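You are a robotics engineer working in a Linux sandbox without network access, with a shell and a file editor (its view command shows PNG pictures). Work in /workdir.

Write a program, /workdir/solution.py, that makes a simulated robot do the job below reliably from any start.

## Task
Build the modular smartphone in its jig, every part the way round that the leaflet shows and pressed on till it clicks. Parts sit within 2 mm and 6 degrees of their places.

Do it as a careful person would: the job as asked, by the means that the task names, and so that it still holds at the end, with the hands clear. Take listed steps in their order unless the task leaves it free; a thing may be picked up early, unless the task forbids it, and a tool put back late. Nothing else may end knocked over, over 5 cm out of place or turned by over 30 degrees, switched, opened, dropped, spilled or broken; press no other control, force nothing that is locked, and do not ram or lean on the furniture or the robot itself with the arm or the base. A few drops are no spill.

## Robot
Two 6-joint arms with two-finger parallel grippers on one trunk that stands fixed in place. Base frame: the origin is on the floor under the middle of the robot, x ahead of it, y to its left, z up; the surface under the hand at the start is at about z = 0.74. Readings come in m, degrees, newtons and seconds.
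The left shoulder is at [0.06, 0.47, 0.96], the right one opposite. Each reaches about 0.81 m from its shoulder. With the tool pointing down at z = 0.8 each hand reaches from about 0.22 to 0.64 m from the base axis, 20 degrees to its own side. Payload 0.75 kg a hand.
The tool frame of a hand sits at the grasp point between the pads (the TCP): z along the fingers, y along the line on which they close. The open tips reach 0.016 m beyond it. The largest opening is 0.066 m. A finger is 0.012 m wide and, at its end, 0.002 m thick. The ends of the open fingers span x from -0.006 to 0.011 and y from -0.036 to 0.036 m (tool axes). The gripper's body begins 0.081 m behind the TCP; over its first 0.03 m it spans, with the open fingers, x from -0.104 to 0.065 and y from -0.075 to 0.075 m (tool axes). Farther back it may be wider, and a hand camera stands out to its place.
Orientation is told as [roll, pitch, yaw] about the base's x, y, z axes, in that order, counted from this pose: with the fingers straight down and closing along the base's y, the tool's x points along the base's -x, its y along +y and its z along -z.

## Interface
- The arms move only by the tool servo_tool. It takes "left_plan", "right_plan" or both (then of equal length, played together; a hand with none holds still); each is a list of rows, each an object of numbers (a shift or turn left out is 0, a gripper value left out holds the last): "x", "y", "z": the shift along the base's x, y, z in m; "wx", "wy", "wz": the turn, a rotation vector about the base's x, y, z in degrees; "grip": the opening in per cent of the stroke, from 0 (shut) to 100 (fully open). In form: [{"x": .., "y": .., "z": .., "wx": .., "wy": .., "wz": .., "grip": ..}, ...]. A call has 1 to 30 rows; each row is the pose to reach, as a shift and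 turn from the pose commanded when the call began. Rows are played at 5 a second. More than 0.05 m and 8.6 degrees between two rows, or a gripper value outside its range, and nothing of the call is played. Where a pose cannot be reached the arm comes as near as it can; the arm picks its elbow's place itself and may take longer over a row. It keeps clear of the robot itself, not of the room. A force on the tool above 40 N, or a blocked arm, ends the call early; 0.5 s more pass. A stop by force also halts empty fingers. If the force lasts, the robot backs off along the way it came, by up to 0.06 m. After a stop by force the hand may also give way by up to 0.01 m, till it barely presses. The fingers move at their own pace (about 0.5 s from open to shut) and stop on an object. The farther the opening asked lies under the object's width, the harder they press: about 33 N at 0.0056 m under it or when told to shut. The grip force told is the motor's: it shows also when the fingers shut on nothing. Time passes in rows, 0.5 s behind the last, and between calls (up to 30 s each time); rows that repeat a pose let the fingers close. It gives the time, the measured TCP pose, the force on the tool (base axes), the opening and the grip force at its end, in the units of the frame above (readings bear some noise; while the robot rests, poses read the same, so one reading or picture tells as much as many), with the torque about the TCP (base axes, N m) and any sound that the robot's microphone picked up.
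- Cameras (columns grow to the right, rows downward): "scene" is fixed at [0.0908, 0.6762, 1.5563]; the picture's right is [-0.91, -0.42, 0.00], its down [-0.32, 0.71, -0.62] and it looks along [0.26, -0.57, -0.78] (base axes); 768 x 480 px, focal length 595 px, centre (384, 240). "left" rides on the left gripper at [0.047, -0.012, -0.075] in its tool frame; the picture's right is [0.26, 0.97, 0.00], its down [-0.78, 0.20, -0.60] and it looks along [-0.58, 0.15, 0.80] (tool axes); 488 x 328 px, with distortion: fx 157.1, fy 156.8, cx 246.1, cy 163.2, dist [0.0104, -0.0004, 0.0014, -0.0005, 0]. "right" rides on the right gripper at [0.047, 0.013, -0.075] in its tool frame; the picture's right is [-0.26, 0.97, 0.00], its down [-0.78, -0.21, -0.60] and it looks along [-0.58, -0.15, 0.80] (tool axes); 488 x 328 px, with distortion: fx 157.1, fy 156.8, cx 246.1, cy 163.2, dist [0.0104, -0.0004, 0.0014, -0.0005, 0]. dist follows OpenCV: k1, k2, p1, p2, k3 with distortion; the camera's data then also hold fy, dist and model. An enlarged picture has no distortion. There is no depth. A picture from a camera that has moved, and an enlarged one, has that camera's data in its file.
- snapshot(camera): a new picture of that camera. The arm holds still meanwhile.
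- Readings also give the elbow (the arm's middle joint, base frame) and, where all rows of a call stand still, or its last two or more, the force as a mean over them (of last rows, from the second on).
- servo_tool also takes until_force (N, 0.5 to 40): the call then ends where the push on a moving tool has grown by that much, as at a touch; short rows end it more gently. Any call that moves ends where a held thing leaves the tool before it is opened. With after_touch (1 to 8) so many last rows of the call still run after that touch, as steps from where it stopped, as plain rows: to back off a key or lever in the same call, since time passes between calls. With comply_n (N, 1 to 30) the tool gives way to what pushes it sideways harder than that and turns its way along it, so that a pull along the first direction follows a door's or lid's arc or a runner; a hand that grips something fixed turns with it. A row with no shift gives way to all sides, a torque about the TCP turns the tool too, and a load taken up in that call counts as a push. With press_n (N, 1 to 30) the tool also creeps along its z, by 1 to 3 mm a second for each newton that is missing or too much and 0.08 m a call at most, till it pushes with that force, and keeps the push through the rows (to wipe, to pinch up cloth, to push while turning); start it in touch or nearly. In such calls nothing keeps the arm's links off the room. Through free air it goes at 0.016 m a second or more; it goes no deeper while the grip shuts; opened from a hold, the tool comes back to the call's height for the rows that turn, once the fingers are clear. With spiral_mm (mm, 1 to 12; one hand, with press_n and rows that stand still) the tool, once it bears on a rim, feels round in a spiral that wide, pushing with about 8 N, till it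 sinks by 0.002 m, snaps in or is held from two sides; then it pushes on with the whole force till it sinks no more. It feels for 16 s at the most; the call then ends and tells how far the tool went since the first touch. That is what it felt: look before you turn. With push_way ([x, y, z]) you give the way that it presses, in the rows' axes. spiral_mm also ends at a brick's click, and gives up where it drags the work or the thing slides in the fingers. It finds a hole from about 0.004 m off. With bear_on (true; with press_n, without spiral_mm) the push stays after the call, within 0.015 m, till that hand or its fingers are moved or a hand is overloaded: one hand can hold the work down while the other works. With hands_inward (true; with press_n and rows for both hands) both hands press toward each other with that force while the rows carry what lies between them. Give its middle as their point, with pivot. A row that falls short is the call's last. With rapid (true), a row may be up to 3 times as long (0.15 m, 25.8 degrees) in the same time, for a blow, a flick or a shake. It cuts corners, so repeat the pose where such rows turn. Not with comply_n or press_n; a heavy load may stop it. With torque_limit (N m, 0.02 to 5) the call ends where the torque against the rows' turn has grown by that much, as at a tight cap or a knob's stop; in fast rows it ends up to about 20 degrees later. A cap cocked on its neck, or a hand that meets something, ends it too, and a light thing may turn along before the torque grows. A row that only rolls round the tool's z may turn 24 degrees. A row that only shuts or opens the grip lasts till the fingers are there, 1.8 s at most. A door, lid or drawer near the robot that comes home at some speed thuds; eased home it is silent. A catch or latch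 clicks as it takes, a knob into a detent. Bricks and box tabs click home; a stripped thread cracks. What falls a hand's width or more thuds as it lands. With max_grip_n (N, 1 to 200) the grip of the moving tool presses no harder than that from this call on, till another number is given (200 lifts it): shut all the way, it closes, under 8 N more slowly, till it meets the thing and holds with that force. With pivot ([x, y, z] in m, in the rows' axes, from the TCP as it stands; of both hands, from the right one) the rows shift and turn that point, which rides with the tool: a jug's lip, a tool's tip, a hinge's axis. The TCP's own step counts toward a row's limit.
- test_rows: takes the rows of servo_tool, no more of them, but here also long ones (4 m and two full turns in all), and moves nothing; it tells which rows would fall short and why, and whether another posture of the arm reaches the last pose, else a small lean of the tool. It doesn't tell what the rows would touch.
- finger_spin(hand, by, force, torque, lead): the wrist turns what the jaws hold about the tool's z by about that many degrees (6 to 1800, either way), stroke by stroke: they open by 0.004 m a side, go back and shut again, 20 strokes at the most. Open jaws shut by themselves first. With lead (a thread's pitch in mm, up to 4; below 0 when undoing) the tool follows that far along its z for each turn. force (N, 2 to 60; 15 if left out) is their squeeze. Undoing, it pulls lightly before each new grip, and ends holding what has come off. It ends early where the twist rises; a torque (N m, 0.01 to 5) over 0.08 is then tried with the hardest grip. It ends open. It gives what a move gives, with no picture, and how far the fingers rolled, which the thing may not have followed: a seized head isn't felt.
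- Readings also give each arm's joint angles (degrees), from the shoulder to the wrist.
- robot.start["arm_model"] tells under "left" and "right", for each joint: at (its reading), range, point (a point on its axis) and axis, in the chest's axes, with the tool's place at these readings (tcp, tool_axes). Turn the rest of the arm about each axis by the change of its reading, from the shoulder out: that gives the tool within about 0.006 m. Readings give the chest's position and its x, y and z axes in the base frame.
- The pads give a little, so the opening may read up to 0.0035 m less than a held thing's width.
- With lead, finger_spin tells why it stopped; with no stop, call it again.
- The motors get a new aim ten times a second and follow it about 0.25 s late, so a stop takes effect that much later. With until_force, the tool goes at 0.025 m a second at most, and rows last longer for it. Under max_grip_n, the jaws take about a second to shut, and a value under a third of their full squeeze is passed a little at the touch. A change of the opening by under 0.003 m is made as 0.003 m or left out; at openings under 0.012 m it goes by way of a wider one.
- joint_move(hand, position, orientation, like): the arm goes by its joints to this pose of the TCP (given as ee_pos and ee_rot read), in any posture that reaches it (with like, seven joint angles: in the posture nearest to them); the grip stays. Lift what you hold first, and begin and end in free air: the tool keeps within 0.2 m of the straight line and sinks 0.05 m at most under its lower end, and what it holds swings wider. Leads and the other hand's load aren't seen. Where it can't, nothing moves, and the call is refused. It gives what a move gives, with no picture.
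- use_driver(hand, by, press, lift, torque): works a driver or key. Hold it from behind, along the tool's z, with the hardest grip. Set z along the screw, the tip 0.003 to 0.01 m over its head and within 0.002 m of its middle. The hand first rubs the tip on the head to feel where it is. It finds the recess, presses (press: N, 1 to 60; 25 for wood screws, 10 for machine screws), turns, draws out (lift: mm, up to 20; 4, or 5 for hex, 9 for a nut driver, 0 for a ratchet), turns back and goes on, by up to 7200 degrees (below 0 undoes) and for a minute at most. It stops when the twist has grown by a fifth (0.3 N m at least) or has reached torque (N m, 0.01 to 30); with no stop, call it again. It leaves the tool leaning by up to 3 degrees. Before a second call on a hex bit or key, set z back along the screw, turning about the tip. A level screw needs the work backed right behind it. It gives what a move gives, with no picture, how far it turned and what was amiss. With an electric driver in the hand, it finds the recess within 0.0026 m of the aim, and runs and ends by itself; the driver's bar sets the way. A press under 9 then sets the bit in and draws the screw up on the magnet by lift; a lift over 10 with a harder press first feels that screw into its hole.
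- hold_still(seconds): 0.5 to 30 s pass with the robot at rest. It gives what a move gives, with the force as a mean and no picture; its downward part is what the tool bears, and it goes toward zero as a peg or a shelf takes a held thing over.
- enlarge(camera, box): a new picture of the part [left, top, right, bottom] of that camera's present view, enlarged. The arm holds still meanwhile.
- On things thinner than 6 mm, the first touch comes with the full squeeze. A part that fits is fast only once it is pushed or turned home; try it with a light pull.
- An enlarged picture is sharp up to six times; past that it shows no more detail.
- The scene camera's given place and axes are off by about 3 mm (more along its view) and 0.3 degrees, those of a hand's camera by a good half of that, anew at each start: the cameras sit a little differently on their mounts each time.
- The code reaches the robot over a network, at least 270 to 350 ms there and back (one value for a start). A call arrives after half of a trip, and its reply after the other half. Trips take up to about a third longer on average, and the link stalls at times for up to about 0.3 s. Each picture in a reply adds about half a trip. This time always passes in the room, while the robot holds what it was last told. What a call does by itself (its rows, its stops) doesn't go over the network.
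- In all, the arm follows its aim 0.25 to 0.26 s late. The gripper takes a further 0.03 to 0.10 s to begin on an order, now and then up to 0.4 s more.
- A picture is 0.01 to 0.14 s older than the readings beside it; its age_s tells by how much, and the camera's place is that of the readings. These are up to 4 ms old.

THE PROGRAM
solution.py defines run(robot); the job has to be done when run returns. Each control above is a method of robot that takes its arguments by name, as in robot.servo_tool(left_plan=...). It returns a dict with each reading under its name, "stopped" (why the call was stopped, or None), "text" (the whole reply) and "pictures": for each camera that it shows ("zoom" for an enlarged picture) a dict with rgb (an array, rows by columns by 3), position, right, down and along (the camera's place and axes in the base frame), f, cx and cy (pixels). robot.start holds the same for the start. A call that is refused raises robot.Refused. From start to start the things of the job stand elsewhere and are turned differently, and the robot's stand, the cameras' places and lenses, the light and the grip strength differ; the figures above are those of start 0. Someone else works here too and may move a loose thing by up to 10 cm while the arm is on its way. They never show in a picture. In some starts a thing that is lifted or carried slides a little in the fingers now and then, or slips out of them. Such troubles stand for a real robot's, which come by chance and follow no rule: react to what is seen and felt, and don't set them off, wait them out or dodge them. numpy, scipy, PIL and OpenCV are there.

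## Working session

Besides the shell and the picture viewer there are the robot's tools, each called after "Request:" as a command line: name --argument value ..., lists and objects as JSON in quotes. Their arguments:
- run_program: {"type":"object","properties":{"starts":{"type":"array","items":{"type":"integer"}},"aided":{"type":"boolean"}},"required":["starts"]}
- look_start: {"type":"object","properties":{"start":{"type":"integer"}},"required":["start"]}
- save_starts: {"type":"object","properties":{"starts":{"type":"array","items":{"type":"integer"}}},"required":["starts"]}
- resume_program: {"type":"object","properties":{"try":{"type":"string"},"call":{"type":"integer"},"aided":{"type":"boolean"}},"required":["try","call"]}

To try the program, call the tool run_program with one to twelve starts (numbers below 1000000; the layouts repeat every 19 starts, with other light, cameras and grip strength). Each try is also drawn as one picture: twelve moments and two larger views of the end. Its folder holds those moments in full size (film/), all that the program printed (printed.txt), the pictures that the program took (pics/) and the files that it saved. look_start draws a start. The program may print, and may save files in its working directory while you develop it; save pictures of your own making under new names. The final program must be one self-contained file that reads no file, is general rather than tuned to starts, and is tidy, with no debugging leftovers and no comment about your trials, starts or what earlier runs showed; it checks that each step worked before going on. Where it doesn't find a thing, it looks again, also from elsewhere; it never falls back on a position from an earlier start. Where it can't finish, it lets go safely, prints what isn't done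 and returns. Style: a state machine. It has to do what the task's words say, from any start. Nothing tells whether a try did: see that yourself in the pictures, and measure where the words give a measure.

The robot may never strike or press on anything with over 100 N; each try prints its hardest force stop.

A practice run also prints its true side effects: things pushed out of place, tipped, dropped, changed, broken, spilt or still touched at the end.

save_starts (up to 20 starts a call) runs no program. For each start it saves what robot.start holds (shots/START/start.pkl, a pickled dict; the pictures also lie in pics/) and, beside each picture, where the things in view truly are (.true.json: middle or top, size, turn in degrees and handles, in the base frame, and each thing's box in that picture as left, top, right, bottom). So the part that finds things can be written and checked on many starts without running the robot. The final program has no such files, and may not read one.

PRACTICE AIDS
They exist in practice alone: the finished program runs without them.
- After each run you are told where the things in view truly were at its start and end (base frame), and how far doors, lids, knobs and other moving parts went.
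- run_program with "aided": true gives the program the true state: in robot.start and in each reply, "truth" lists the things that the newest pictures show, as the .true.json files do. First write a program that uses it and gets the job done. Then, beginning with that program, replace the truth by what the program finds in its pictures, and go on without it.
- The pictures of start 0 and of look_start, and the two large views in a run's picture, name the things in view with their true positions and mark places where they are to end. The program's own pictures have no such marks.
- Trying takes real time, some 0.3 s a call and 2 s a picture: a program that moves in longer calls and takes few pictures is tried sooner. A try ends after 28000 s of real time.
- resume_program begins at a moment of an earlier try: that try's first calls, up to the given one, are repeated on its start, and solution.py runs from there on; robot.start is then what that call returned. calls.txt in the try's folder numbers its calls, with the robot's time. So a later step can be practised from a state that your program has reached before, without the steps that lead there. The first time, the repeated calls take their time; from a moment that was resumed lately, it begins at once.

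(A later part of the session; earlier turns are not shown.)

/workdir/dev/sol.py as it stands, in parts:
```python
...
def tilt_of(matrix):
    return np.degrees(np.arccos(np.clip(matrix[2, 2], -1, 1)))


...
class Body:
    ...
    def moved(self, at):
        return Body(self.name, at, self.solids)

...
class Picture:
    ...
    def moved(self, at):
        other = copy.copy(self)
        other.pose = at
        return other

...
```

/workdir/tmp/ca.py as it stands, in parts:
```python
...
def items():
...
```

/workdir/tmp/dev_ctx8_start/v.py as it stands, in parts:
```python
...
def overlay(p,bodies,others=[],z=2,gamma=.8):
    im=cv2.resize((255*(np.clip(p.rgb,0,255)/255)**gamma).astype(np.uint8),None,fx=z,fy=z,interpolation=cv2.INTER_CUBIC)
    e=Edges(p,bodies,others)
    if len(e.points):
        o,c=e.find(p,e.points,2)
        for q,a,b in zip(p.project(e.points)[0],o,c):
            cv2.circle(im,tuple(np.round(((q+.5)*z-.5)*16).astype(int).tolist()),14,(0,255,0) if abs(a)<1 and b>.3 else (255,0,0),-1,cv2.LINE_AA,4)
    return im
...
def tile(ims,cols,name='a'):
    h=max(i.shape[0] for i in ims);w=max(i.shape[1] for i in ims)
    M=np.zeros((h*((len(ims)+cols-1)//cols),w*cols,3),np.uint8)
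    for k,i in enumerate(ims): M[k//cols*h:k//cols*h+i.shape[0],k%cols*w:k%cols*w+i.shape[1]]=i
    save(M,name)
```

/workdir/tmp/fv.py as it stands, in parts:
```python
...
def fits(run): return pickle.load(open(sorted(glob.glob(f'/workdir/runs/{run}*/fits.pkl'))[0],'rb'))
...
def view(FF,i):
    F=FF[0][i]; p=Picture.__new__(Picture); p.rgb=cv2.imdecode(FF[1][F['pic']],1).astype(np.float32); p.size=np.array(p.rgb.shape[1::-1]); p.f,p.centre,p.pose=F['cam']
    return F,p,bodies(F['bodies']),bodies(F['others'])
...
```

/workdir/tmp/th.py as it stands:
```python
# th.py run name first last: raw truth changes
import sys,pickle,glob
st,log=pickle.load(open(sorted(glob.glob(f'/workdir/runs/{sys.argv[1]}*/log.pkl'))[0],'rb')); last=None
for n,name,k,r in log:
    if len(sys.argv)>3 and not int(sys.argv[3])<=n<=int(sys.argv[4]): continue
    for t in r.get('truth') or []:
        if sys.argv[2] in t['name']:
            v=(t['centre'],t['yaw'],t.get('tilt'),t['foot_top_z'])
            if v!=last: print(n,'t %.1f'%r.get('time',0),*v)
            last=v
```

```bash
cd /workdir; sed -n 82,316p dev/sol.py | cut -c1-220
```

```text
# ------------------------------------------------------------------ models

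TABLE = 740.0
BLACK, SLATE, GREY, WHITE = (28, 28, 32), (70, 74, 84), (120, 122, 128), (200, 200, 205)
STEEL, GOLD, NAVY, PINK = (165, 165, 168), (200, 155, 50), (25, 35, 85), (175, 130, 145)
CREAM, BOARD, BENCH, ORANGE = (190, 186, 170), (165, 163, 156), (100, 130, 155), (200, 95, 40)


class Solid:
    """A convex solid between two rings of corners. A shiny one may look light or dark;
    of a vague one only the bulk is known, so it hides things but its edges aren't used."""

    def __init__(self, low, high, colour, shiny=False, vague=False):
        self.corners = np.vstack([low, high]).astype(float)
        self.colour, self.shiny, self.vague = np.array(colour, float), shiny, vague
        self.planes = np.unique(ConvexHull(self.corners).equations.round(5), axis=0)
        n = len(low)
        edges = [(n + i, n + (i + 1) % n) for i in range(n)]
        if np.linalg.norm(self.corners[0] - self.corners[n]) > 0.35:
            edges += [(i, (i + 1) % n) for i in range(n)]
            edges += [(i, n + i) for i in range(n) if n == 4]
        self.edges = np.array(edges)


def ring(x, y, length, width, z, radius=0.0):
    """The corners of a rectangle, rounded by radius."""
    arc = np.radians(np.linspace(0, 90, 4 if radius < 3 else 8) if radius else [45])
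    points = [(x + sx * (length / 2 - radius) + radius * np.cos(a + k * np.pi / 2),
               y + sy * (width / 2 - radius) + radius * np.sin(a + k * np.pi / 2), z)
              for k, (sx, sy) in enumerate([(1, 1), (-1, 1), (-1, -1), (1, -1)]) for a in arc]
    return np.array(points)


def block(x, y, length, width, bottom, top, colour, radius=0.0, **looks):
    return Solid(ring(x, y, length, width, bottom, radius), ring(x, y, length, width, top, radius), colour, **looks)


def disc(x, y, diameter, bottom, top, colour, **looks):
    angles = np.linspace(0, 2 * np.pi, 32 if diameter > 8 else 16, endpoint=False)
    rim = np.c_[x + diameter / 2 * np.cos(angles), y + diameter / 2 * np.sin(angles), np.zeros(len(angles))]
    return Solid(rim + bottom * UP, rim + top * UP, colour, **looks)


def fence(x, y, length, width, bottom, top, colour, play=0.24, wall=1.28, bevel=1.13, **looks):
    """The four bevelled walls of a pocket for a part of that length and width."""
    section = (play, bottom), (play, top - bevel), (play + wall, top), (play + wall, bottom)
    corners = np.stack([ring(x, y, length + 2 * out, width + 2 * out, z) for out, z in section], axis=1)
    return [Solid(corners[i - 1], corners[i], colour, **looks) for i in range(4)]


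def camera_module(size, height, colour, lens, glass, top):
    return [block(0, 0, size, size, 0, height, colour, shiny=colour == STEEL),
            disc(0, 0, lens, height, top, BLACK), disc(0, 0, glass, top, top + 0.05, NAVY)]


def plug_socket(x, y, z):
    return fence(x, y, 6, 7, z, z + 1.5, BLACK) + [block(x, y, 3, 5, z, z + 0.2, GOLD)]


def contact(x, length, z, width=3.0):
    return block(x, 0, width, length, z, z + 0.1, GOLD)


# Each part has its origin in the middle of its underside, and the phone's axes: x along the
# phone away from its cameras, y across it toward the rear cameras.
SHAPES = {
    "battery": [block(0, 0, 56, 60, 0, 5.61, (42, 42, 48)),
                block(-24.56, 0, 6.88, 58.97, 5.61, 5.61 + 0.1, (190, 160, 40)),
                block(-3.84, -19.37, 24.3, 9.27, 5.61, 5.61 + 0.1, WHITE)],
    "logic board": [block(0, 0, 24, 40, 0, 3, (35, 85, 58)),
                    block(0, -7, 12, 12, 3, 3 + 0.2, BLACK),
                    *fence(0, -7, 18, 22, 3, 3 + 1.6, STEEL, shiny=True),
                    *plug_socket(4, 13.8, 3)],
    "silver camera": camera_module(15, 5.26, STEEL, 12.64, 7.32, 6.03),
    "gold camera": camera_module(12, 4.85, (185, 145, 45), 10, 5.96, 5.75),
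    "earpiece": [block(0, 0, 8, 16, 0, 4.24, SLATE), block(0, 0, 5.73, 12.68, 4.24, 4.24 + 0.1, (120, 126, 138))],
    "red camera": camera_module(9, 4.26, (160, 35, 30), 7.5, 4.39, 5.39),
    "chip shield": [block(0, 0, 17.5, 21.5, 0, 3.66, STEEL, shiny=True),
                    *[disc(x, y, 1.5, 3.66, 3.66 + 0.05, BLACK) for x in (-5, 5) for y in (-7, 0, 7)]],
    "vibration module": [block(0, 0, 11, 11, 0, 4.01, (170, 95, 45)), disc(0, 0, 7.3, 4.01, 4.01 + 0.1, STEEL)],
    "headphone module": [block(0, 0, 14, 8, 0, 5, (110, 55, 150)), contact(-4.99, 6.13, 5)],
    "socket board": [block(0, 0, 14, 28, 0, 3, (45, 75, 150)),
                     block(3.55, -6.97, 6.71, 7.98, 3, 5.34, STEEL, 1.0, shiny=True),
                     *plug_socket(-3.5, 3.8, 3)],
    "card reader": [block(0, 0, 18, 20, 0, 4.07, WHITE), contact(-6.77, 15.01, 4.07),
                    block(2, 0, 12.6, 15, 4.07, 4.07 + 0.1, STEEL, shiny=True)],
    "speaker": [block(0, 0, 18, 28, 0, 4.62, BLACK), contact(-6.51, 14.23, 4.62),
                block(2.17, 0, 11.15, 22.21, 4.62, 4.62 + 0.1, (135, 142, 155))],
    "flex strip": [block(0, 0, 100, 7.1, 2.29, 2.29 + 0.3, (175, 105, 35)),
                   block(0, 0, 22, 7.1, 2.29, 5.18, SLATE),
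                   *[block(x, 0, 6, 7, 0, 2.29, BLACK) for x in (-50.5, 50.5)],
                   *[block(x, 0, 6, 7, 2.29, 2.78, STEEL, shiny=True) for x in (-50.5, 50.5)]],
    "back shell": [block(0, 0, 152, 72, 0, 10.5, ORANGE, 7),
                   disc(6, 0, 34, 14.5, 21, BLACK), disc(6, 0, 24, 10.5, 14.5, BLACK, vague=True),
                   disc(6, 0, 31.5, 21, 22, BLACK),
                   *fence(-52, 22, 40, 20, 10.5, 10.5 + 1.5, ORANGE, vague=True),
                   disc(-62, 22, 11.7, 10.5, 10.5 + 0.05, (100, 100, 100)), disc(-42, 22, 8.7, 10.5, 10.5 + 0.05, (100, 100, 100))],
    "lens bezel": [block(0, 0, 40, 20, 0, 3.73, BLACK, 1.02),
                   *[disc(x, 0, d, 3.73, 3.73 + 0.2, WHITE) for x, d in ((-10, 15.11), (10, 10.1))],
                   *[disc(x, 0, d, 3.73, 3.73 + 0.3, NAVY) for x, d in ((-10, 12.32), (10, 7.39))]],
}
SIZES = {name: solids[0].corners.max(0) * (2, 2, 1) for name, solids in SHAPES.items()}

# The middles of the pockets in the frame, whose origin is the middle of its floor.
POCKETS = {
    "battery": (0, 0), "logic board": (-45, -10), "silver camera": (-62, 22), "gold camera": (-42, 22),
    "earpiece": (-66.5, -1), "red camera": (-66, -23), "vibration module": (63, -24),
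    "headphone module": (62.5, 24), "socket board": (63.5, 0), "card reader": (42, 20.5), "speaker": (42, -17),
}
FLOOR_HEIGHT = 18


def jig_shape():
    plate, rim = -4.33, -0.42
    solids = [block(0, 0, 195.12, 111.64, -FLOOR_HEIGHT, plate, CREAM, 6.02),
              block(0, 0, 153.74, 74.22, plate, plate + 0.1, (85, 82, 72)),
              *fence(0, 0, 153.74, 74.22, plate, rim, CREAM, 0, 5.18, 0),
              block(0, 0, 152, 72, plate, -0.1, BLACK, 7.56), block(0, 0, 148.03, 68.25, -0.3, 0, GREY, 5.23)]
    for side in (-1, 1):
        solids += [block(0, side * 33.6, 134, 1.2, 0, 3, SLATE, vague=True),
                   block(side * 73.6, 0, 1.2, 54, 0, 3, SLATE, vague=True)]
        solids += [disc(side * 90, y, 8, plate, plate + 1, STEEL, vague=True) for y in (-48, 48)]
    for name, (x, y) in POCKETS.items():
        length, width, _ = SIZES[name]
        solids += fence(x, y, length, width, 0, 1.7, BLACK)
        if name in ("silver camera", "gold camera", "earpiece", "red camera", "vibration module"):
            solids.append(block(x, y, 3.07, 3.07, 0, 0.1, GOLD))
        else:
            solids.append(block(x - length / 2 + 2.52, y, 3.07, 0.6 * width, 0, 0.1, GOLD))
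    return solids


# Where the parts are laid out on the posts of the two boards.
BOARDS = {
    "left board": {"logic board": (60, 65), "socket board": (65, -70), "gold camera": (0, 0), "earpiece": (60, -5),
                   "card reader": (-60, 0), "vibration module": (0, 70), "chip shield": (-60, 70), "lens bezel": (-35, -70)},
    "right board": {"silver camera": (-60, -15), "red camera": (0, -15), "speaker": (55, 65),
                    "headphone module": (60, -10), "flex strip": (0, -78)},
}
BOARD_TOP, POST_TOP = 4.24, 12.0


def board_shape(name):
    solids = [block(0, 0, 200, 230, 0, BOARD_TOP, BOARD, 8)]
    for part, (x, y) in BOARDS[name].items():
        length, width, _ = SIZES[part]
        if part == "flex strip":
            solids += [block(x + end, y, 8, 16, BOARD_TOP, POST_TOP, PINK, vague=True) for end in (-50, 50)]
        else:
            solids.append(block(x, y, max(length - 6, 5), max(width - 6, 5), BOARD_TOP, POST_TOP, PINK))
    if name == "right board":
        solids.append(block(-45, 65, 50, 54, BOARD_TOP, POST_TOP, PINK))
    return solids


SHAPES["jig"] = jig_shape()
SHAPES.update({name: board_shape(name) for name in BOARDS})
SIZES.update({name: SHAPES[name][0].corners.max(0) * (2, 2, 1) for name in ("jig", *BOARDS)})

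# The fingertips' straight ends, in the tool's axes.
TIP_X, TIP_Z, TIP_WIDTH = 2.5, 16.0, 10.14


def finger_shape(side):
    """A finger whose inner face ends in the plane y = 0, and that stands out to one side."""
    back, front = TIP_X - TIP_WIDTH / 2, TIP_X + TIP_WIDTH / 2
    end = [(back, -0.06, 15.89), (front, -0.06, TIP_Z), (7.36, 1.79, 16), (back, 1.79, 15.89)]
    middle = [(-12.46, 2.66, -12), (12.79, 1.58, -12), (12.9, 14.1, -12), (-12.46, 14.1, -12)]
    root = [(x, y, z) for z, xs, ys in ((-60, (-26, 30), (4, 42)), (-20, (-12, 16), (3, 24))) for x in xs for y in ys]
    mirror = np.array([1, side, 1])
    return [Solid(mirror * middle, mirror * end, BLACK), Solid(mirror * root[:4], mirror * root[4:], BLACK, vague=True)]


FINGERS = {side: finger_shape(side) for side in (-1, 1)}


# A part may lie upright, upside down, or on one of its sides.
FACES = [about("x", angle) for angle in (0, 180, 90, -90)] + [about("y", angle) for angle in (90, -90)]


class Body:
    def __init__(self, name, at, solids=None):
        self.name, self.pose, self.solids = name, at, solids or SHAPES[name]

    def moved(self, at):
        return Body(self.name, at, self.solids)

    @property
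    def middle(self):
        return apply(self.pose, (0, 0, SIZES[self.name][2] / 2))

    @property
    def face(self):
        return max(FACES, key=lambda face: face[2] @ self.pose[2, :3])

    @property
    def upright(self):
        return self.face is FACES[0]

    @property
    def footing(self):
        """The pose of the side on which a part lies."""
        return self.pose @ inverse(lying(self.name, self.face))

    def corners(self):
        return apply(self.pose, np.vstack([solid.corners for solid in self.solids]))

    def around(self, margin):
        """The corners of a box that leaves margin mm around the body."""
        length, width, height = SIZES[self.name]
        return apply(self.pose, np.vstack([ring(0, 0, length + 2 * margin, width + 2 * margin, z) for z in (0, height)]))


def lying(name, turn):
    """The pose of a part that is turned like that and stands on the ground with its middle over the origin."""
    middle = turn @ (0, 0, SIZES[name][2] / 2)
    return pose((-middle[0], -middle[1], -Body(name, pose(turn=turn)).corners()[:, 2].min()), turn)


def distance(points, bodies):
    """About how far each point is from the nearest of these bodies; below zero inside one."""
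    nearest = np.full(points.shape[:-1], np.inf)
    for body in bodies:
        local = apply(inverse(body.pose), points)
        for solid in body.solids:
            nearest = np.minimum(nearest, (local @ solid.planes[:, :3].T + solid.planes[:, 3]).max(-1))
    return nearest


def fingers(tool, opening):
    return [Body("finger", tool @ pose((0, side * opening / 2, 0)), FINGERS[side]) for side in (-1, 1)]


# ------------------------------------------------------------------ vision
```

```bash
cd /workdir; ls runs | tr '\n' ' '; echo; cat tmp/lg.py; cat tmp/fv.py; cat dev/mk.sh; cat dev/dbg.py; cat tmp/drop.py
```

```text
002_start1 003_start16 004_start16 005_start14 006_start3 007_start3 008_start27 008_start3 009_start27 009_start3 010_start3 011_start3 012_start3 013_start3 014_start3 015_start3 016_start3 017_start3 018_start3 019_start3 020_start1 020_start10 020_start18 020_start3 021_start13 021_start17 021_start3 021_start6 022_start3 023_start3 024_start3 025_start12 025_start14 025_start18 025_start8 026_start18 027_start8 028_start8 029_start21 029_start25 029_start26 029_start27 029_start33 029_start34 029_start36 029_start37 030_start12 030_start14 030_start27 030_start3 031_start12 031_start13 031_start3 031_start4 031_start5 032_start19 032_start20 032_start23 032_start24 032_start28 032_start29 032_start30 032_start32 032_start35 032_start38 032_start40 032_start46 033_start13 033_start22 033_start39 033_start4 033_start44 033_start45 033_start50 033_start53 033_start55 033_start6 
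# lg.py run first last [fits]: compact log
import sys,re,glob
f=sorted(glob.glob(f'/workdir/runs/{sys.argv[1]}*/log.txt'))[0]; a,b=int(sys.argv[2]),int(sys.argv[3]); lvl=int(sys.argv[4]) if len(sys.argv)>4 else 0; n=0
for l in open(f):
    m=re.search(r'@(\d+)',l) or re.search(r'!! (\d+)',l)
    if m: n=int(m[1])
    if a<=n<=b:
        if l.startswith('      fit') and lvl<2: continue
        if re.match(r'    [LR] ',l) and lvl<1: continue
        print(re.sub(r' +',' ',l.rstrip())[:190])
# usage: fv.py run cols zoom fitnumbers...   (run = glob prefix, e.g. 021 or 021_start3); 'r' suffix = raw picture
import sys; sys.path.insert(0,'/workdir/dev')
from v import *
def fits(run): return pickle.load(open(sorted(glob.glob(f'/workdir/runs/{run}*/fits.pkl'))[0],'rb'))
def bodies(l): return [ROBOT if n=="robot" else Body(n,T,FINGERS[1 if f else -1] if n=="finger" else None) for n,T,f in l]
def view(FF,i):
    F=FF[0][i]; p=Picture.__new__(Picture); p.rgb=cv2.imdecode(FF[1][F['pic']],1).astype(np.float32); p.size=np.array(p.rgb.shape[1::-1]); p.f,p.centre,p.pose=F['cam']
    return F,p,bodies(F['bodies']),bodies(F['others'])
if __name__=='__main__':
    FF=fits(sys.argv[1]); ims=[]
    for i in sys.argv[4:]:
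        F,p,b,o=view(FF,int(i.rstrip('r'))); z=float(sys.argv[3])*488/p.size[0]
        im=overlay(p,[x.moved(F['motion']@x.pose) for x in b],o,z=z) if i[-1]!='r' else cv2.resize((255*(p.rgb/255)**.7).astype(np.uint8),None,fx=z,fy=z,interpolation=cv2.INTER_CUBIC)
        cv2.putText(im,'%s @%d %.2f'%(i,F['n'],F['score']),(4,16),0,.55,(255,0,255),2); ims.append(im)
    tile(ims,int(sys.argv[2]))
#!/bin/bash
# mk.sh [run call state]: builds sol.py and a logging solution.py
cd /workdir; python dev/build.py
if [ -n "$1" ]; then B="dbg.resume(robot,'$1',$2,'$3').run()"; else B="Assembly(robot).run()"; fi
cat > solution.py <<EOT
import sys; sys.path.insert(0,'/workdir/dev')
import dbg, sol
from sol import *
def run(robot): dbg.harness(robot,sol,body)
def body(robot): $B
EOT
"""development harness: logs calls, fits and states"""
import sys; sys.path.insert(0,'/workdir/dev')
import numpy as np, pickle, os, time, cv2, traceback, functools
np.set_printoptions(precision=2,suppress=True,linewidth=200)
class Logged:
    def __init__(s,robot): s._r=robot; s.start=robot.start; s.Refused=robot.Refused; s.log=[]; s.n=0; s.last=robot.start; s.truth=None
    def __getattr__(s,name):
        f=getattr(s._r,name)
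        def call(**k):
            s.n+=1; r=f(**k)
            s.log.append((s.n,name,k,{a:b for a,b in r.items() if a not in('pictures',)}))
            if 'time' in r: s.last=r
            if r.get('truth'): s.truth=r['truth']
            extra=[l for l in r['text'].split('\n') if l.startswith(('heard','stopped','Stopped')) or 'out of reach' in l]
            if extra or r.get('stopped'): say('   !!',s.n,r.get('stopped'),extra)
            return r
        return call
import io
STATES={}
class P(pickle.Pickler):
    def persistent_id(s,o):
        if isinstance(o,Logged): return ('robot',0)
        if isinstance(o,np.ndarray) and o.ndim==3 and o.size>1e5: return ('rgb',0)
        if isinstance(o,list):
            import sol
            for k,v in sol.SHAPES.items():
                if v is o: return ('shape',k)
def dumps(o):
    f=io.BytesIO(); P(f).dump(o); return f.getvalue()
def loads(b,robot):
    import sol
    class U(pickle.Unpickler):
        def persistent_load(s,k): return robot if k[0]=='robot' else sol.SHAPES[k[1]] if k[0]=='shape' else None
    return U(io.BytesIO(b)).load()
def resume(robot,run,n,name):
    import glob
    A=loads(pickle.load(open(sorted(glob.glob(f'/workdir/runs/{run}*/states.pkl'))[0],'rb'))[n,name],robot); robot.n=n
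    for o,d in [(A,dict(presses=0)),(A.bench,dict(misses=[],lost={}))]+[(a,dict(pops=[],keep_off=20.,squeezing=False)) for a in A.bench.arms]:
        for k,v in d.items(): o.__dict__.setdefault(k,v)
    A.survey=getattr(A,name); return A
FITS=[]; PICS=[]; LOG=sys.stdout
def say(*a): print(*a,file=LOG,flush=True)
def patch(sol,robot):
    init=sol.Fit.__init__
    def new(self,picture,bodies,others,frame,doubt,reaches,start=np.eye(4)):
        init(self,picture,bodies,others,frame,doubt,reaches,start)
        if not PICS or PICS[-1][0] is not picture.rgb:
            if PICS: PICS[-1][0]=None
            PICS.append([picture.rgb,cv2.imencode('.png',picture.rgb.astype(np.uint8))[1]])
        lite=lambda B:[(x.name,x.pose,x.solids is sol.FINGERS[1]) for x in B]
        FITS.append(dict(n=robot.n,pic=len(PICS)-1,cam=(picture.f,picture.centre,picture.pose),bodies=lite(bodies),others=lite(others),frame=frame,doubt=doubt,reaches=reaches,start=start,motion=self.motion,score=self.score,found=self.found))
        say('      fit#%d @%d'%(len(FITS)-1,robot.n),bodies[0].name,'%.2f'%self.score,sol.to_vector(sol.inverse(frame)@self.motion@frame))
    sol.Fit.__init__=new
    def wrap(cls,name,after):
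        f=getattr(cls,name)
        @functools.wraps(f)
        def g(self,*a,**k):
            n=robot.n
            try: return f(self,*a,**k)
            finally: after(self,name,robot.n-n,*a)
        setattr(cls,name,g)
    def moved(arm,name,calls,*a):
        tips=[x for x in a if isinstance(x,np.ndarray) and x.shape==(4,4)]
        say('    %s %s @%d (%d)'%(arm.side[0].upper(),name,robot.n,calls),arm.miss(tips[-1]) if tips else arm.tip[:3,3],'Fz %.1f open %.1f'%(arm.force[2],arm.opening),'r %.0f'%np.hypot(*(arm.tip[:3,3]-arm.shoulder)[:2]))
    for n in('travel','settle','land','press','grip','ease_off'): wrap(sol.Arm,n,moved)
    def state(name):
        f=getattr(sol.Assembly,name)
        @functools.wraps(f)
        def g(self):
            say('== %s %s @%d t=%.0f'%(name,self.to_do[:1],robot.n,robot.last['time']))
            self.__dict__.pop('survey',None)
            if name in('plan','set_down','press','find','recover'): STATES[robot.n,name]=dumps(self)
            try: r=f(self)
            except sol.Trouble as t: say('   TROUBLE',t); raise
            if name=='plan' and r==self.pick: say('   route',self.arm.side,'tilt %.0f'%(180-sol.tilt_of(self.part.pose@self.route.grip)),'width',self.route.width,'+',self.route.spare,'cost %.1f'%self.route.cost,self.route.purpose,'' if self.route.purpose=='seat' else '%s lean %.0f hand %.0f'%(self.route.goal[:3,3],sol.tilt_of(self.route.goal),180-sol.tilt_of(self.route.goal@self.route.grip)),'from',self.part.pose[:3,3],'yaw %.0f tilt %.0f'%(sol.yaw_of(self.part.pose),sol.tilt_of(self.part.pose)))
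            if name=='inspect' and self.to_do[0] in self.bench.things: say('   in seat',sol.to_vector(sol.inverse(self.bench.seat(self.to_do[0]))@self.part.pose))
            return r
        setattr(sol.Assembly,name,g)
    for n,f in list(vars(sol.Assembly).items()):
        if callable(f) and f.__code__.co_argcount==1 and not n.startswith('_') and n not in('run',): state(n)
def harness(robot,sol,body):
    global LOG
    LOG=open('log.txt','w')
    r=Logged(robot); patch(sol,r)
    try: body(r)
    finally:
        LOG.flush(); pickle.dump(STATES,open('states.pkl','wb'))
        pickle.dump((robot.start,r.log),open('log.pkl','wb')); pickle.dump((FITS,[p[1] for p in PICS]),open('fits.pkl','wb'))
import sys; sys.path.insert(0,'/workdir/dev')
import dbg, sol, pickle, os
from sol import *
from dbg import say
def run(robot): dbg.harness(robot,sol,body)
seed=int(os.getcwd().split('start')[-1].split('_')[0]); rng=np.random.default_rng(seed)
DONE=set()
def body(robot):
    orig=Assembly.set_down
    def set_down(A):
        b,arm,name=A.bench,A.arm,A.to_do[0]
        if name in DONE or rng.random()<.3: DONE.add(name); return orig(A)
        DONE.add(name)
        tip=raised(A.route.goal@inverse(arm.held.pose),23); b.park(b.arms[arm is b.arms[0]])
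        ends=[pose(np.maximum((CLEAR-e[0,3],0,CARRY-arm.lowest(e)),0))@e for e in (arm.tip,tip)]
        line=arm.line(arm.joints_for(ends[0]),arm.joints_for(ends[1])); L=np.linalg.norm((ends[1]-ends[0])[:3,3])
        k=int(np.clip(30*(rng.uniform(25,90)/L if rng.random()<.6 else rng.uniform(.5,1)),1,30))
        arm.travel(ends[0],arm.tip_at(line[k])); say('DROP',name,arm.tip[:3,3]); arm.grip(A.route.width+8); arm.grip(0)
        raise Trouble('dropped on purpose')
    Assembly.set_down=set_down
    Assembly(robot).run()
```

```bash
cd /workdir; python tmp/lg.py 033_start44 20 60 2 | grep -v '^ [LR] ' | head -60; python tmp/th.py 033_start44 battery 0 60 | head -5
```

```text
 fit#152 @20 battery 0.08 [ -9.73 18.54 6.12 12.28 -15.2 9.29]
 fit#153 @20 battery 0.12 [ -2.99 -3.34 -2.11 17.24 9.7 -176.48]
 fit#154 @20 battery 0.18 [-8.62 0.32 -0.64 0.47 0.25 87.91]
 fit#155 @20 battery 0.35 [ -0.12 0.51 -0.16 -0.52 3.13 -86.82]
 fit#156 @20 battery 0.07 [ 8.07 11. 6.92 30.7 13.6 -6.98]
 fit#157 @20 battery 0.02 [ -2.83 0.8 2.66 -9.42 31.42 176.61]
 fit#158 @20 battery 0.14 [11.03 4.98 2.14 25.06 4.81 93.46]
 fit#159 @20 battery 0.05 [ 1.57 1. 1.29 4.22 -8.42 -90.51]
 fit#160 @20 battery 0.36 [ 0.06 1.72 -1.56 -35.44 0.77 -15.32]
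 fit#161 @20 battery 0.13 [ 1.54 -1.13 6.08 -8.99 -24.13 -175.99]
 fit#162 @20 battery 0.04 [ 20.76 17.47 12.57 11.25 -18.23 87.44]
 fit#163 @20 battery 0.06 [ -1.07 0.01 1.03 -33.44 12.59 -85.89]
 fit#164 @20 battery 0.24 [ 3.35 9.48 3.71 14.33 3.2 3.92]
 fit#165 @20 battery 0.20 [ -9.58 -4.5 -5.43 -6.88 -1.1 178.16]
 fit#166 @20 battery 0.19 [ -1.63 0.38 2.03 -16.04 17.57 88.69]
 fit#167 @20 battery 0.20 [ 13.25 0.27 2. 1.93 16.32 -87.46]
 fit#168 @20 battery 0.04 [ 5.48 13.57 6.99 19.45 4.51 -3.52]
 fit#169 @20 battery 0.03 [ 4.48 -1.41 -0.81 -14.81 -0.94 -177.81]
 fit#170 @20 battery 0.27 [ -8.98 9.71 5.64 14.99 -17.9 83.27]
 fit#171 @20 battery 0.34 [-11.79 -0.24 -0.35 -1.47 -29.12 -95.53]
 fit#172 @21 battery 0.11 [-1.66 -0.42 0.94 3.34 -7.27 0.31]
 fit#173 @21 battery 0.26 [ 4.43 -0.73 -2.97 19.85 7.77 -175.24]
 fit#174 @21 battery 0.34 [12.08 -2.01 -5.04 -9.86 -5.97 97.39]
 fit#175 @21 battery 0.27 [ 3.47 -2.97 -1.6 19.47 -13.03 -86.02]
 fit#176 @21 battery 0.33 [ 7.81 -4.98 3.05 16.35 -10.02 -22.06]
 fit#177 @21 battery 0.24 [ 0.94 0.77 -3.25 -40.82 2.82 171.64]
 fit#178 @21 battery 0.21 [ 4.69 -3.56 -2.58 -6.42 -17.28 87.59]
 fit#179 @21 battery 0.32 [ 1.86 -3.5 1.72 16.33 -9.71 -91.1 ]
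 fit#180 @21 battery 0.19 [ 2.51 -0.33 -0.43 -11.05 -2.75 8.63]
 fit#181 @21 battery 0.27 [ 11.98 -8.04 -0.97 -6.69 -16.09 173.34]
 fit#182 @21 battery 0.49 [ 3.37 -0.79 0.55 -10.59 -9.38 96.9 ]
 fit#183 @21 battery 0.19 [ -2.46 0.12 1.03 4.51 3. -91.46]
 fit#184 @21 battery 0.37 [ 0.65 0.39 -0.11 -1.01 -4.36 6.79]
 fit#185 @21 battery 0.50 [ 2.25 -1.57 -0.14 16.71 4.21 -178.04]
 fit#186 @21 battery 0.24 [ 1.82 1.11 -3.13 -13.63 -15.55 88.81]
 fit#187 @21 battery 0.36 [ 1.97 1.23 -1.2 15.41 -1.18 -99.48]
 fit#188 @21 battery 0.47 [ -4.12 2.76 -0.61 0.16 -11.93 5.69]
 fit#189 @21 battery 0.18 [ -1.37 3.71 -7.67 0.54 -34.86 175.13]
 fit#190 @21 battery 0.45 [ 2.49 -3.2 1.87 0.03 -22.12 65.49]
 fit#191 @21 battery 0.26 [ 0.71 -0.75 0.14 1.63 -12.18 -92.01]
 fit#192 @22 battery 0.32 [ 3.36 3.67 -2.38 7.02 -16.17 7.35]
 fit#193 @22 battery 0.18 [ -0.5 1.6 -7.25 -16.87 -17.95 177.06]
 fit#194 @22 battery 0.38 [-0.15 -1.98 2.66 2.89 -7.35 96.59]
 fit#195 @22 battery 0.43 [ 0.14 -5.3 4.61 -4.14 -2.88 -87.28]
 fit#196 @22 battery 0.20 [ 1.14 0.25 0.18 12.29 6.57 0.12]
 fit#197 @22 battery 0.34 [ -2.37 -7.9 5.93 1.74 25.91 175.76]
 fit#198 @22 battery 0.39 [-1.32 -3.52 5.81 0.16 -4.17 95.52]
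 fit#199 @22 battery 0.37 [ 1.78 -9.42 7.16 10.29 -19.75 -86.01]
 fit#200 @22 battery 0.43 [ -4.77 13.96 -5.38 -40.3 -26.46 -4.17]
 fit#201 @22 battery 0.39 [ -0.66 -0.51 0.27 -2.68 9.06 -172.77]
 fit#202 @22 battery 0.41 [ 1.34 -0.2 -0.37 -1.44 -7.24 95.63]
 fit#203 @22 battery 0.31 [ -0.93 -3.61 4.99 -2.67 -4.6 -86.36]
 fit#204 @22 battery 0.48 [ 2.25 -2.98 4.72 4.09 3.65 6.31]
 fit#205 @22 battery 0.39 [ -1.91 -6.33 3.17 5.94 -7.42 -177.11]
 fit#206 @22 battery 0.31 [ 1.06 0.74 -0.09 -36.92 26.69 69.81]
 fit#207 @22 battery 0.36 [ 0.51 -0.11 0.59 8.38 4.15 -82.59]
 fit#208 @22 battery 0.25 [ 0.78 -14.05 11.24 -3.08 -18.36 -7.36]
 fit#209 @22 battery 0.43 [ -6. -2.44 4.66 -23.63 5.09 -171.36]
 fit#210 @22 battery 0.31 [ 3.65 2.5 -3.79 4.69 -8.91 97.43]
 fit#211 @22 battery 0.41 [ -0.33 -3.99 5.25 -5.35 -3.76 -87.91]
1 t 3.0 [0.505, -0.199, 0.752] 11.0 15 [0.74, 0.763]
```

```bash
cd /workdir; python tmp/lg.py 033_start45 15 45 2 | grep -v '^ [LR] ' | head -50; python tmp/th.py 033_start45 battery 0 60 | head -5; cat tmp/ds.py; cat dev/v.py
```

```text
 fit#132 @16 finger 1.00 [2.79 0.92 1.01 0. 0. 0.01]
 fit#133 @16 finger 0.54 [ 5.3 -1.85 -5.66 -0. -0. -0. ]
 fit#134 @16 finger 1.00 [2.79 0.92 1.01 0. 0. 0.01]
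 fit#135 @16 finger 1.00 [2.78 0.92 1.01 0. 0. 0.01]
 fit#136 @16 finger 1.00 [2.78 0.92 1.01 0. 0. 0.01]
 fit#137 @16 finger 1.00 [2.78 0.92 1.02 0. 0. 0.01]
 fit#138 @16 finger 1.00 [2.79 0.92 1.01 0. 0. 0.01]
 fit#139 @16 finger 0.54 [ 5.3 -1.85 -5.66 -0. -0. 0. ]
 fit#140 @16 finger 1.00 [2.79 0.92 1.01 0. 0. 0.01]
 fit#141 @17 jig 0.56 [ 3.17 4.45 0.86 0.14 2.58 -0.72]
 fit#142 @17 jig 0.95 [ 3.47 7.39 1.12 0.3 2.73 -0.71]
 fit#143 @19 jig 0.93 [-0.3 0.67 0.11 -0.02 -0.01 -0. ]
 fit#144 @19 jig 0.93 [-0.3 0.67 0.11 -0.02 -0.01 -0. ]
 fit#145 @22 finger 1.00 [ 0.15 0.14 -1.73 0. -0. -0.01]
 fit#146 @22 finger 1.00 [ 0.15 0.13 -1.73 0. -0. -0.01]
 fit#147 @22 finger 1.00 [ 0.15 0.14 -1.73 0. -0. -0.01]
 fit#148 @22 finger 1.00 [ 0.15 0.13 -1.72 0. -0. -0.01]
 fit#149 @22 finger 1.00 [ 0.15 0.13 -1.72 0. -0. -0.01]
 fit#150 @22 finger 1.00 [ 0.15 0.14 -1.73 0. -0. -0.01]
 fit#151 @22 finger 1.00 [ 0.16 0.14 -1.73 0. -0. -0.01]
 fit#152 @22 finger 1.00 [ 0.16 0.13 -1.73 0. -0. -0.01]
 fit#153 @22 finger 1.00 [ 0.16 0.14 -1.73 0. -0. -0.01]
 fit#154 @23 jig 0.23 [-0.55 2.43 -2.42 1.29 -1.12 -0.93]
 fit#155 @23 jig 0.93 [ 1.15 4.41 2.91 0.44 -1.6 1.85]
 fit#156 @25 jig 0.93 [-1.01 -0.63 -1.47 -0.06 0.02 0.04]
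 fit#157 @25 jig 0.93 [-1.01 -0.63 -1.47 -0.06 0.02 0.04]
== plan ['battery'] @25 t=86
 route left tilt 7 width 56.0 + 15 cost 0.6 seat from [336.96 56.27 758.53] yaw 87 tilt 2
== pick ['battery'] @25 t=86
 fit#158 @28 battery 0.01 [-0.33 0.02 -0.02 0.47 -0.96 -0.47]
 fit#159 @28 battery 0.04 [-2.13 5.7 -0.15 -5.09 -1.4 1.4 ]
 fit#160 @28 battery 0.04 [ 1.67 3.7 -0.16 -1.27 0.12 12.88]
 fit#161 @28 battery 0.01 [-0.61 0.03 -0.05 0.79 0.04 -0.6 ]
 fit#162 @28 battery 0.03 [-1.13 4.73 -0.04 -6.69 0.79 3.11]
 fit#163 @28 battery 0.04 [ 2.3 3.24 -0.01 -3. -0.37 13.85]
 fit#164 @28 battery 0.00 [-0.59 0.04 -0.08 -0.41 0.22 0.57]
 fit#165 @28 battery 0.03 [-1.17 6.39 -0.18 -0.85 0.45 2.44]
 fit#166 @28 battery 0.01 [10.27 6.41 0.25 1.02 0.99 6.87]
== find ['battery'] @28 t=100
 fit#167 @30 battery 0.18 [ 3.53 1.44 -0.1 -0.36 -0.03 7.36]
 fit#168 @30 battery 0.17 [ 0.61 -0.19 -0.04 0.99 -9.28 -0.86]
 fit#169 @30 battery 0.16 [ 1.97 -0.25 0.1 1.39 -2.64 -1.99]
 fit#170 @30 battery 0.21 [ 3.77 -1.2 -0.22 -0.34 -0.08 -1.99]
 fit#171 @30 battery 0.14 [ 2.86 -0.36 0.21 -1.49 -6.55 -0.85]
 fit#172 @30 battery 0.16 [ 1.88 0.61 0.22 -4.29 -4.98 -1.47]
 fit#173 @30 battery 0.07 [ 3.68 -1.33 0.06 -0.01 0.01 5.21]
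 fit#174 @30 battery 0.07 [ 4.19 -0.49 0.11 -0.02 0.01 10.04]
 fit#175 @30 battery 0.08 [ 0.26 0.11 0.01 -0. -0. 1.43]
 fit#176 @30 battery 0.07 [ 3.67 0.41 0.07 0.02 0.03 -4.67]
 fit#177 @30 battery 0.07 [ 4.2 -0.45 0.11 -0.02 0.01 9.94]
1 t 4.5 [0.541, -0.216, 0.753] 72.0 17 [0.74, 0.765]
from sg import *
import functools
@functools.lru_cache(2)
def calls(run): return pickle.load(open(sorted(glob.glob(f'/workdir/runs/{run}*/log.pkl'))[0],'rb'))
def truths(run,name):
    st,log=calls(run)
    return [(n,t) for n,r in [(0,st)]+[(x[0],x[3]) for x in log] for t in r.get('truth') or [] if TN.get(t['name'])==name]
import sys; sys.path.insert(0,'/workdir/dev')
import build; build.build()
from sol import *
import pickle,glob,json,time
from u import load,save
np.set_printoptions(precision=2,suppress=True,linewidth=200)
TN={'slim black battery':'battery','green logic board':'logic board','blue socket board':'socket board','large silver camera':'silver camera','gold camera':'gold camera','small red camera':'red camera','grey earpiece':'earpiece','black speaker box':'speaker','white card reader':'card reader','purple headphone module':'headphone module','copper vibration module':'vibration module','chip shield':'chip shield','amber flex strip':'flex strip','orange back shell':'back shell','black lens bezel':'lens bezel','smartphone frame':'jig'}
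def truth(things):
    return {TN[t['name']]:flat(t['centre'][0]*1e3,t['centre'][1]*1e3,t['foot_top_z'][0]*1e3+(FLOOR_HEIGHT-14 if 'frame' in t['name'] else 0),t['yaw']) for t in things if t['name'] in TN}
def readpose(r,h): return pose(1e3*np.array(r[h+'_ee_pos']),Rotation.from_euler('xyz',r[h+'_ee_rot'],degrees=True).as_matrix()@np.diag([-1.,1,-1]))
def overlay(p,bodies,others=[],z=2,gamma=.8):
    im=cv2.resize((255*(np.clip(p.rgb,0,255)/255)**gamma).astype(np.uint8),None,fx=z,fy=z,interpolation=cv2.INTER_CUBIC)
    e=Edges(p,bodies,others)
    if len(e.points):
        o,c=e.find(p,e.points,2)
        for q,a,b in zip(p.project(e.points)[0],o,c):
            cv2.circle(im,tuple(np.round(((q+.5)*z-.5)*16).astype(int).tolist()),14,(0,255,0) if abs(a)<1 and b>.3 else (255,0,0),-1,cv2.LINE_AA,4)
    return im
def render(p,bodies):
    W,H=p.size; uv=np.dstack(np.meshgrid(np.arange(W),np.arange(H))).reshape(-1,2).astype(float)
    return Cast(p,uv,bodies).colour.reshape(H,W,3)
def tile(ims,cols,name='a'):
    h=max(i.shape[0] for i in ims);w=max(i.shape[1] for i in ims)
    M=np.zeros((h*((len(ims)+cols-1)//cols),w*cols,3),np.uint8)
    for k,i in enumerate(ims): M[k//cols*h:k//cols*h+i.shape[0],k%cols*w:k%cols*w+i.shape[1]]=i
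    save(M,name)
```

```bash
cd /workdir; for r in 033_start44 033_start45; do python - <<EOF
import sys; sys.path.insert(0,'/workdir/tmp'); sys.argv=['x']
from fv import *
FF=fits('$r')
import collections
by=collections.OrderedDict()
for i,F in enumerate(FF[0]):
    if F['n']>30: break
    k=(F['n'],F['bodies'][0][0])
    if k not in by or F['score']>by[k][1]: by[k]=(i,F['score'],(F['motion']@F['bodies'][0][1])[:3,3],tilt_of(F['motion']@F['bodies'][0][1]))
for k,v in by.items(): print(k,v[0],'%.2f'%v[1],v[2],'%.0f'%v[3])
EOF
ls runs/$r/pics | head -30 | tr '\n' ' '; echo; done
```

```text
(4, 'jig') 0 0.80 [419.43  38.4  754.48] 0
(5, 'left board') 4 0.83 [340.64 304.27 738.87] 0
(6, 'right board') 8 0.83 [ 398.93 -205.57  741.03] 0
(7, 'back shell') 28 0.83 [318.11  24.77 739.48] 0
(8, 'battery') 34 0.34 [386.15 234.43 743.51] 17
(9, 'battery') 53 0.50 [ 509.74 -186.05  737.92] 12
(10, 'battery') 72 0.50 [907.61 554.73 735.73] 21
(14, 'battery') 99 0.41 [387.7  223.53 738.85] 1
(15, 'battery') 121 0.51 [ 506.12 -179.81  739.82] 10
(16, 'battery') 133 0.39 [ 477.22 -156.58  740.77] 10
(20, 'battery') 160 0.36 [391.67 224.56 738.44] 35
(21, 'battery') 185 0.50 [ 511.32 -184.86  739.86] 11
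(22, 'battery') 204 0.48 [910.32 556.58 744.72] 5
(26, 'finger') 212 1.00 [423.13   3.19 887.37] 180
(27, 'jig') 222 0.93 [416.54  34.2  759.66] 4
(29, 'jig') 223 0.94 [418.99  37.16 757.88] 0
000_left.json 000_left.png 000_right.json 000_right.png 000_scene.json 000_scene.png 004_scene.json 004_scene.png 005_zoom.json 005_zoom.png 006_zoom.json 006_zoom.png 008_zoom.json 008_zoom.png 009_zoom.json 009_zoom.png 011_zoom.json 011_zoom.png 013_zoom.json 013_zoom.png 014_zoom.json 014_zoom.png 019_scene.json 019_scene.png 020_zoom.json 020_zoom.png 022_zoom.json 022_zoom.png 023_zoom.json 023_zoom.png 
(3, 'jig') 0 0.82 [471.63  40.41 756.97] 0
(4, 'left board') 4 0.88 [376.49 262.76 739.83] 0
(5, 'right board') 8 0.85 [ 436.79 -202.07  740.29] 0
(6, 'back shell') 28 0.90 [359.57  60.41 738.71] 0
(7, 'battery') 37 0.55 [ 532.17 -202.74  752.86] 20
(8, 'battery') 59 0.36 [349.64   7.12 742.88] 15
(9, 'battery') 77 0.41 [ 383.24 -105.84  741.38] 6
(13, 'battery') 92 0.51 [ 535.19 -205.58  752.6 ] 17
(14, 'battery') 112 0.74 [348.52  11.47 739.57] 2
(16, 'finger') 132 1.00 [466.32  18.01 884.78] 175
(17, 'jig') 142 0.95 [469.77  48.35 759.01] 3
(19, 'jig') 143 0.93 [471.35  41.04 758.11] 0
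(22, 'finger') 145 1.00 [453.31 -17.54 878.37] 165
(23, 'jig') 155 0.93 [475.09  46.29 761.63] 2
(25, 'jig') 156 0.93 [470.58  39.7  756.51] 0
(28, 'battery') 160 0.04 [339.81  60.08 759.07] 29
(30, 'battery') 170 0.21 [373.63  62.35 761.77] 0
000_left.json 000_left.png 000_right.json 000_right.png 000_scene.json 000_scene.png 002_scene.json 002_scene.png 003_zoom.json 003_zoom.png 004_zoom.json 004_zoom.png 006_zoom.json 006_zoom.png 007_zoom.json 007_zoom.png 009_zoom.json 009_zoom.png 011_zoom.json 011_zoom.png 012_zoom.json 012_zoom.png 017_scene.json 017_scene.png 018_zoom.json 018_zoom.png 020_zoom.json 020_zoom.png 023_zoom.json 023_zoom.png 
```

```bash
cd /workdir; python - <<EOF
import sys; sys.path.insert(0,'/workdir/tmp'); sys.argv=['x']
from fv import *
ims=[]
for r,L in (('033_start44',(53,121,185)),('033_start45',(37,92,112))):
    FF=fits(r)
    for i in L:
        F,p,b,o=view(FF,i); z=0.62
        im=overlay(p,[x.moved(F['motion']@x.pose) for x in b],o,z=z); cv2.putText(im,'%s @%d %.2f'%(i,F['n'],F['score']),(4,16),0,.55,(255,0,255),2); ims.append(im)
tile(ims,3)
EOF
```

```text
(no output)
```

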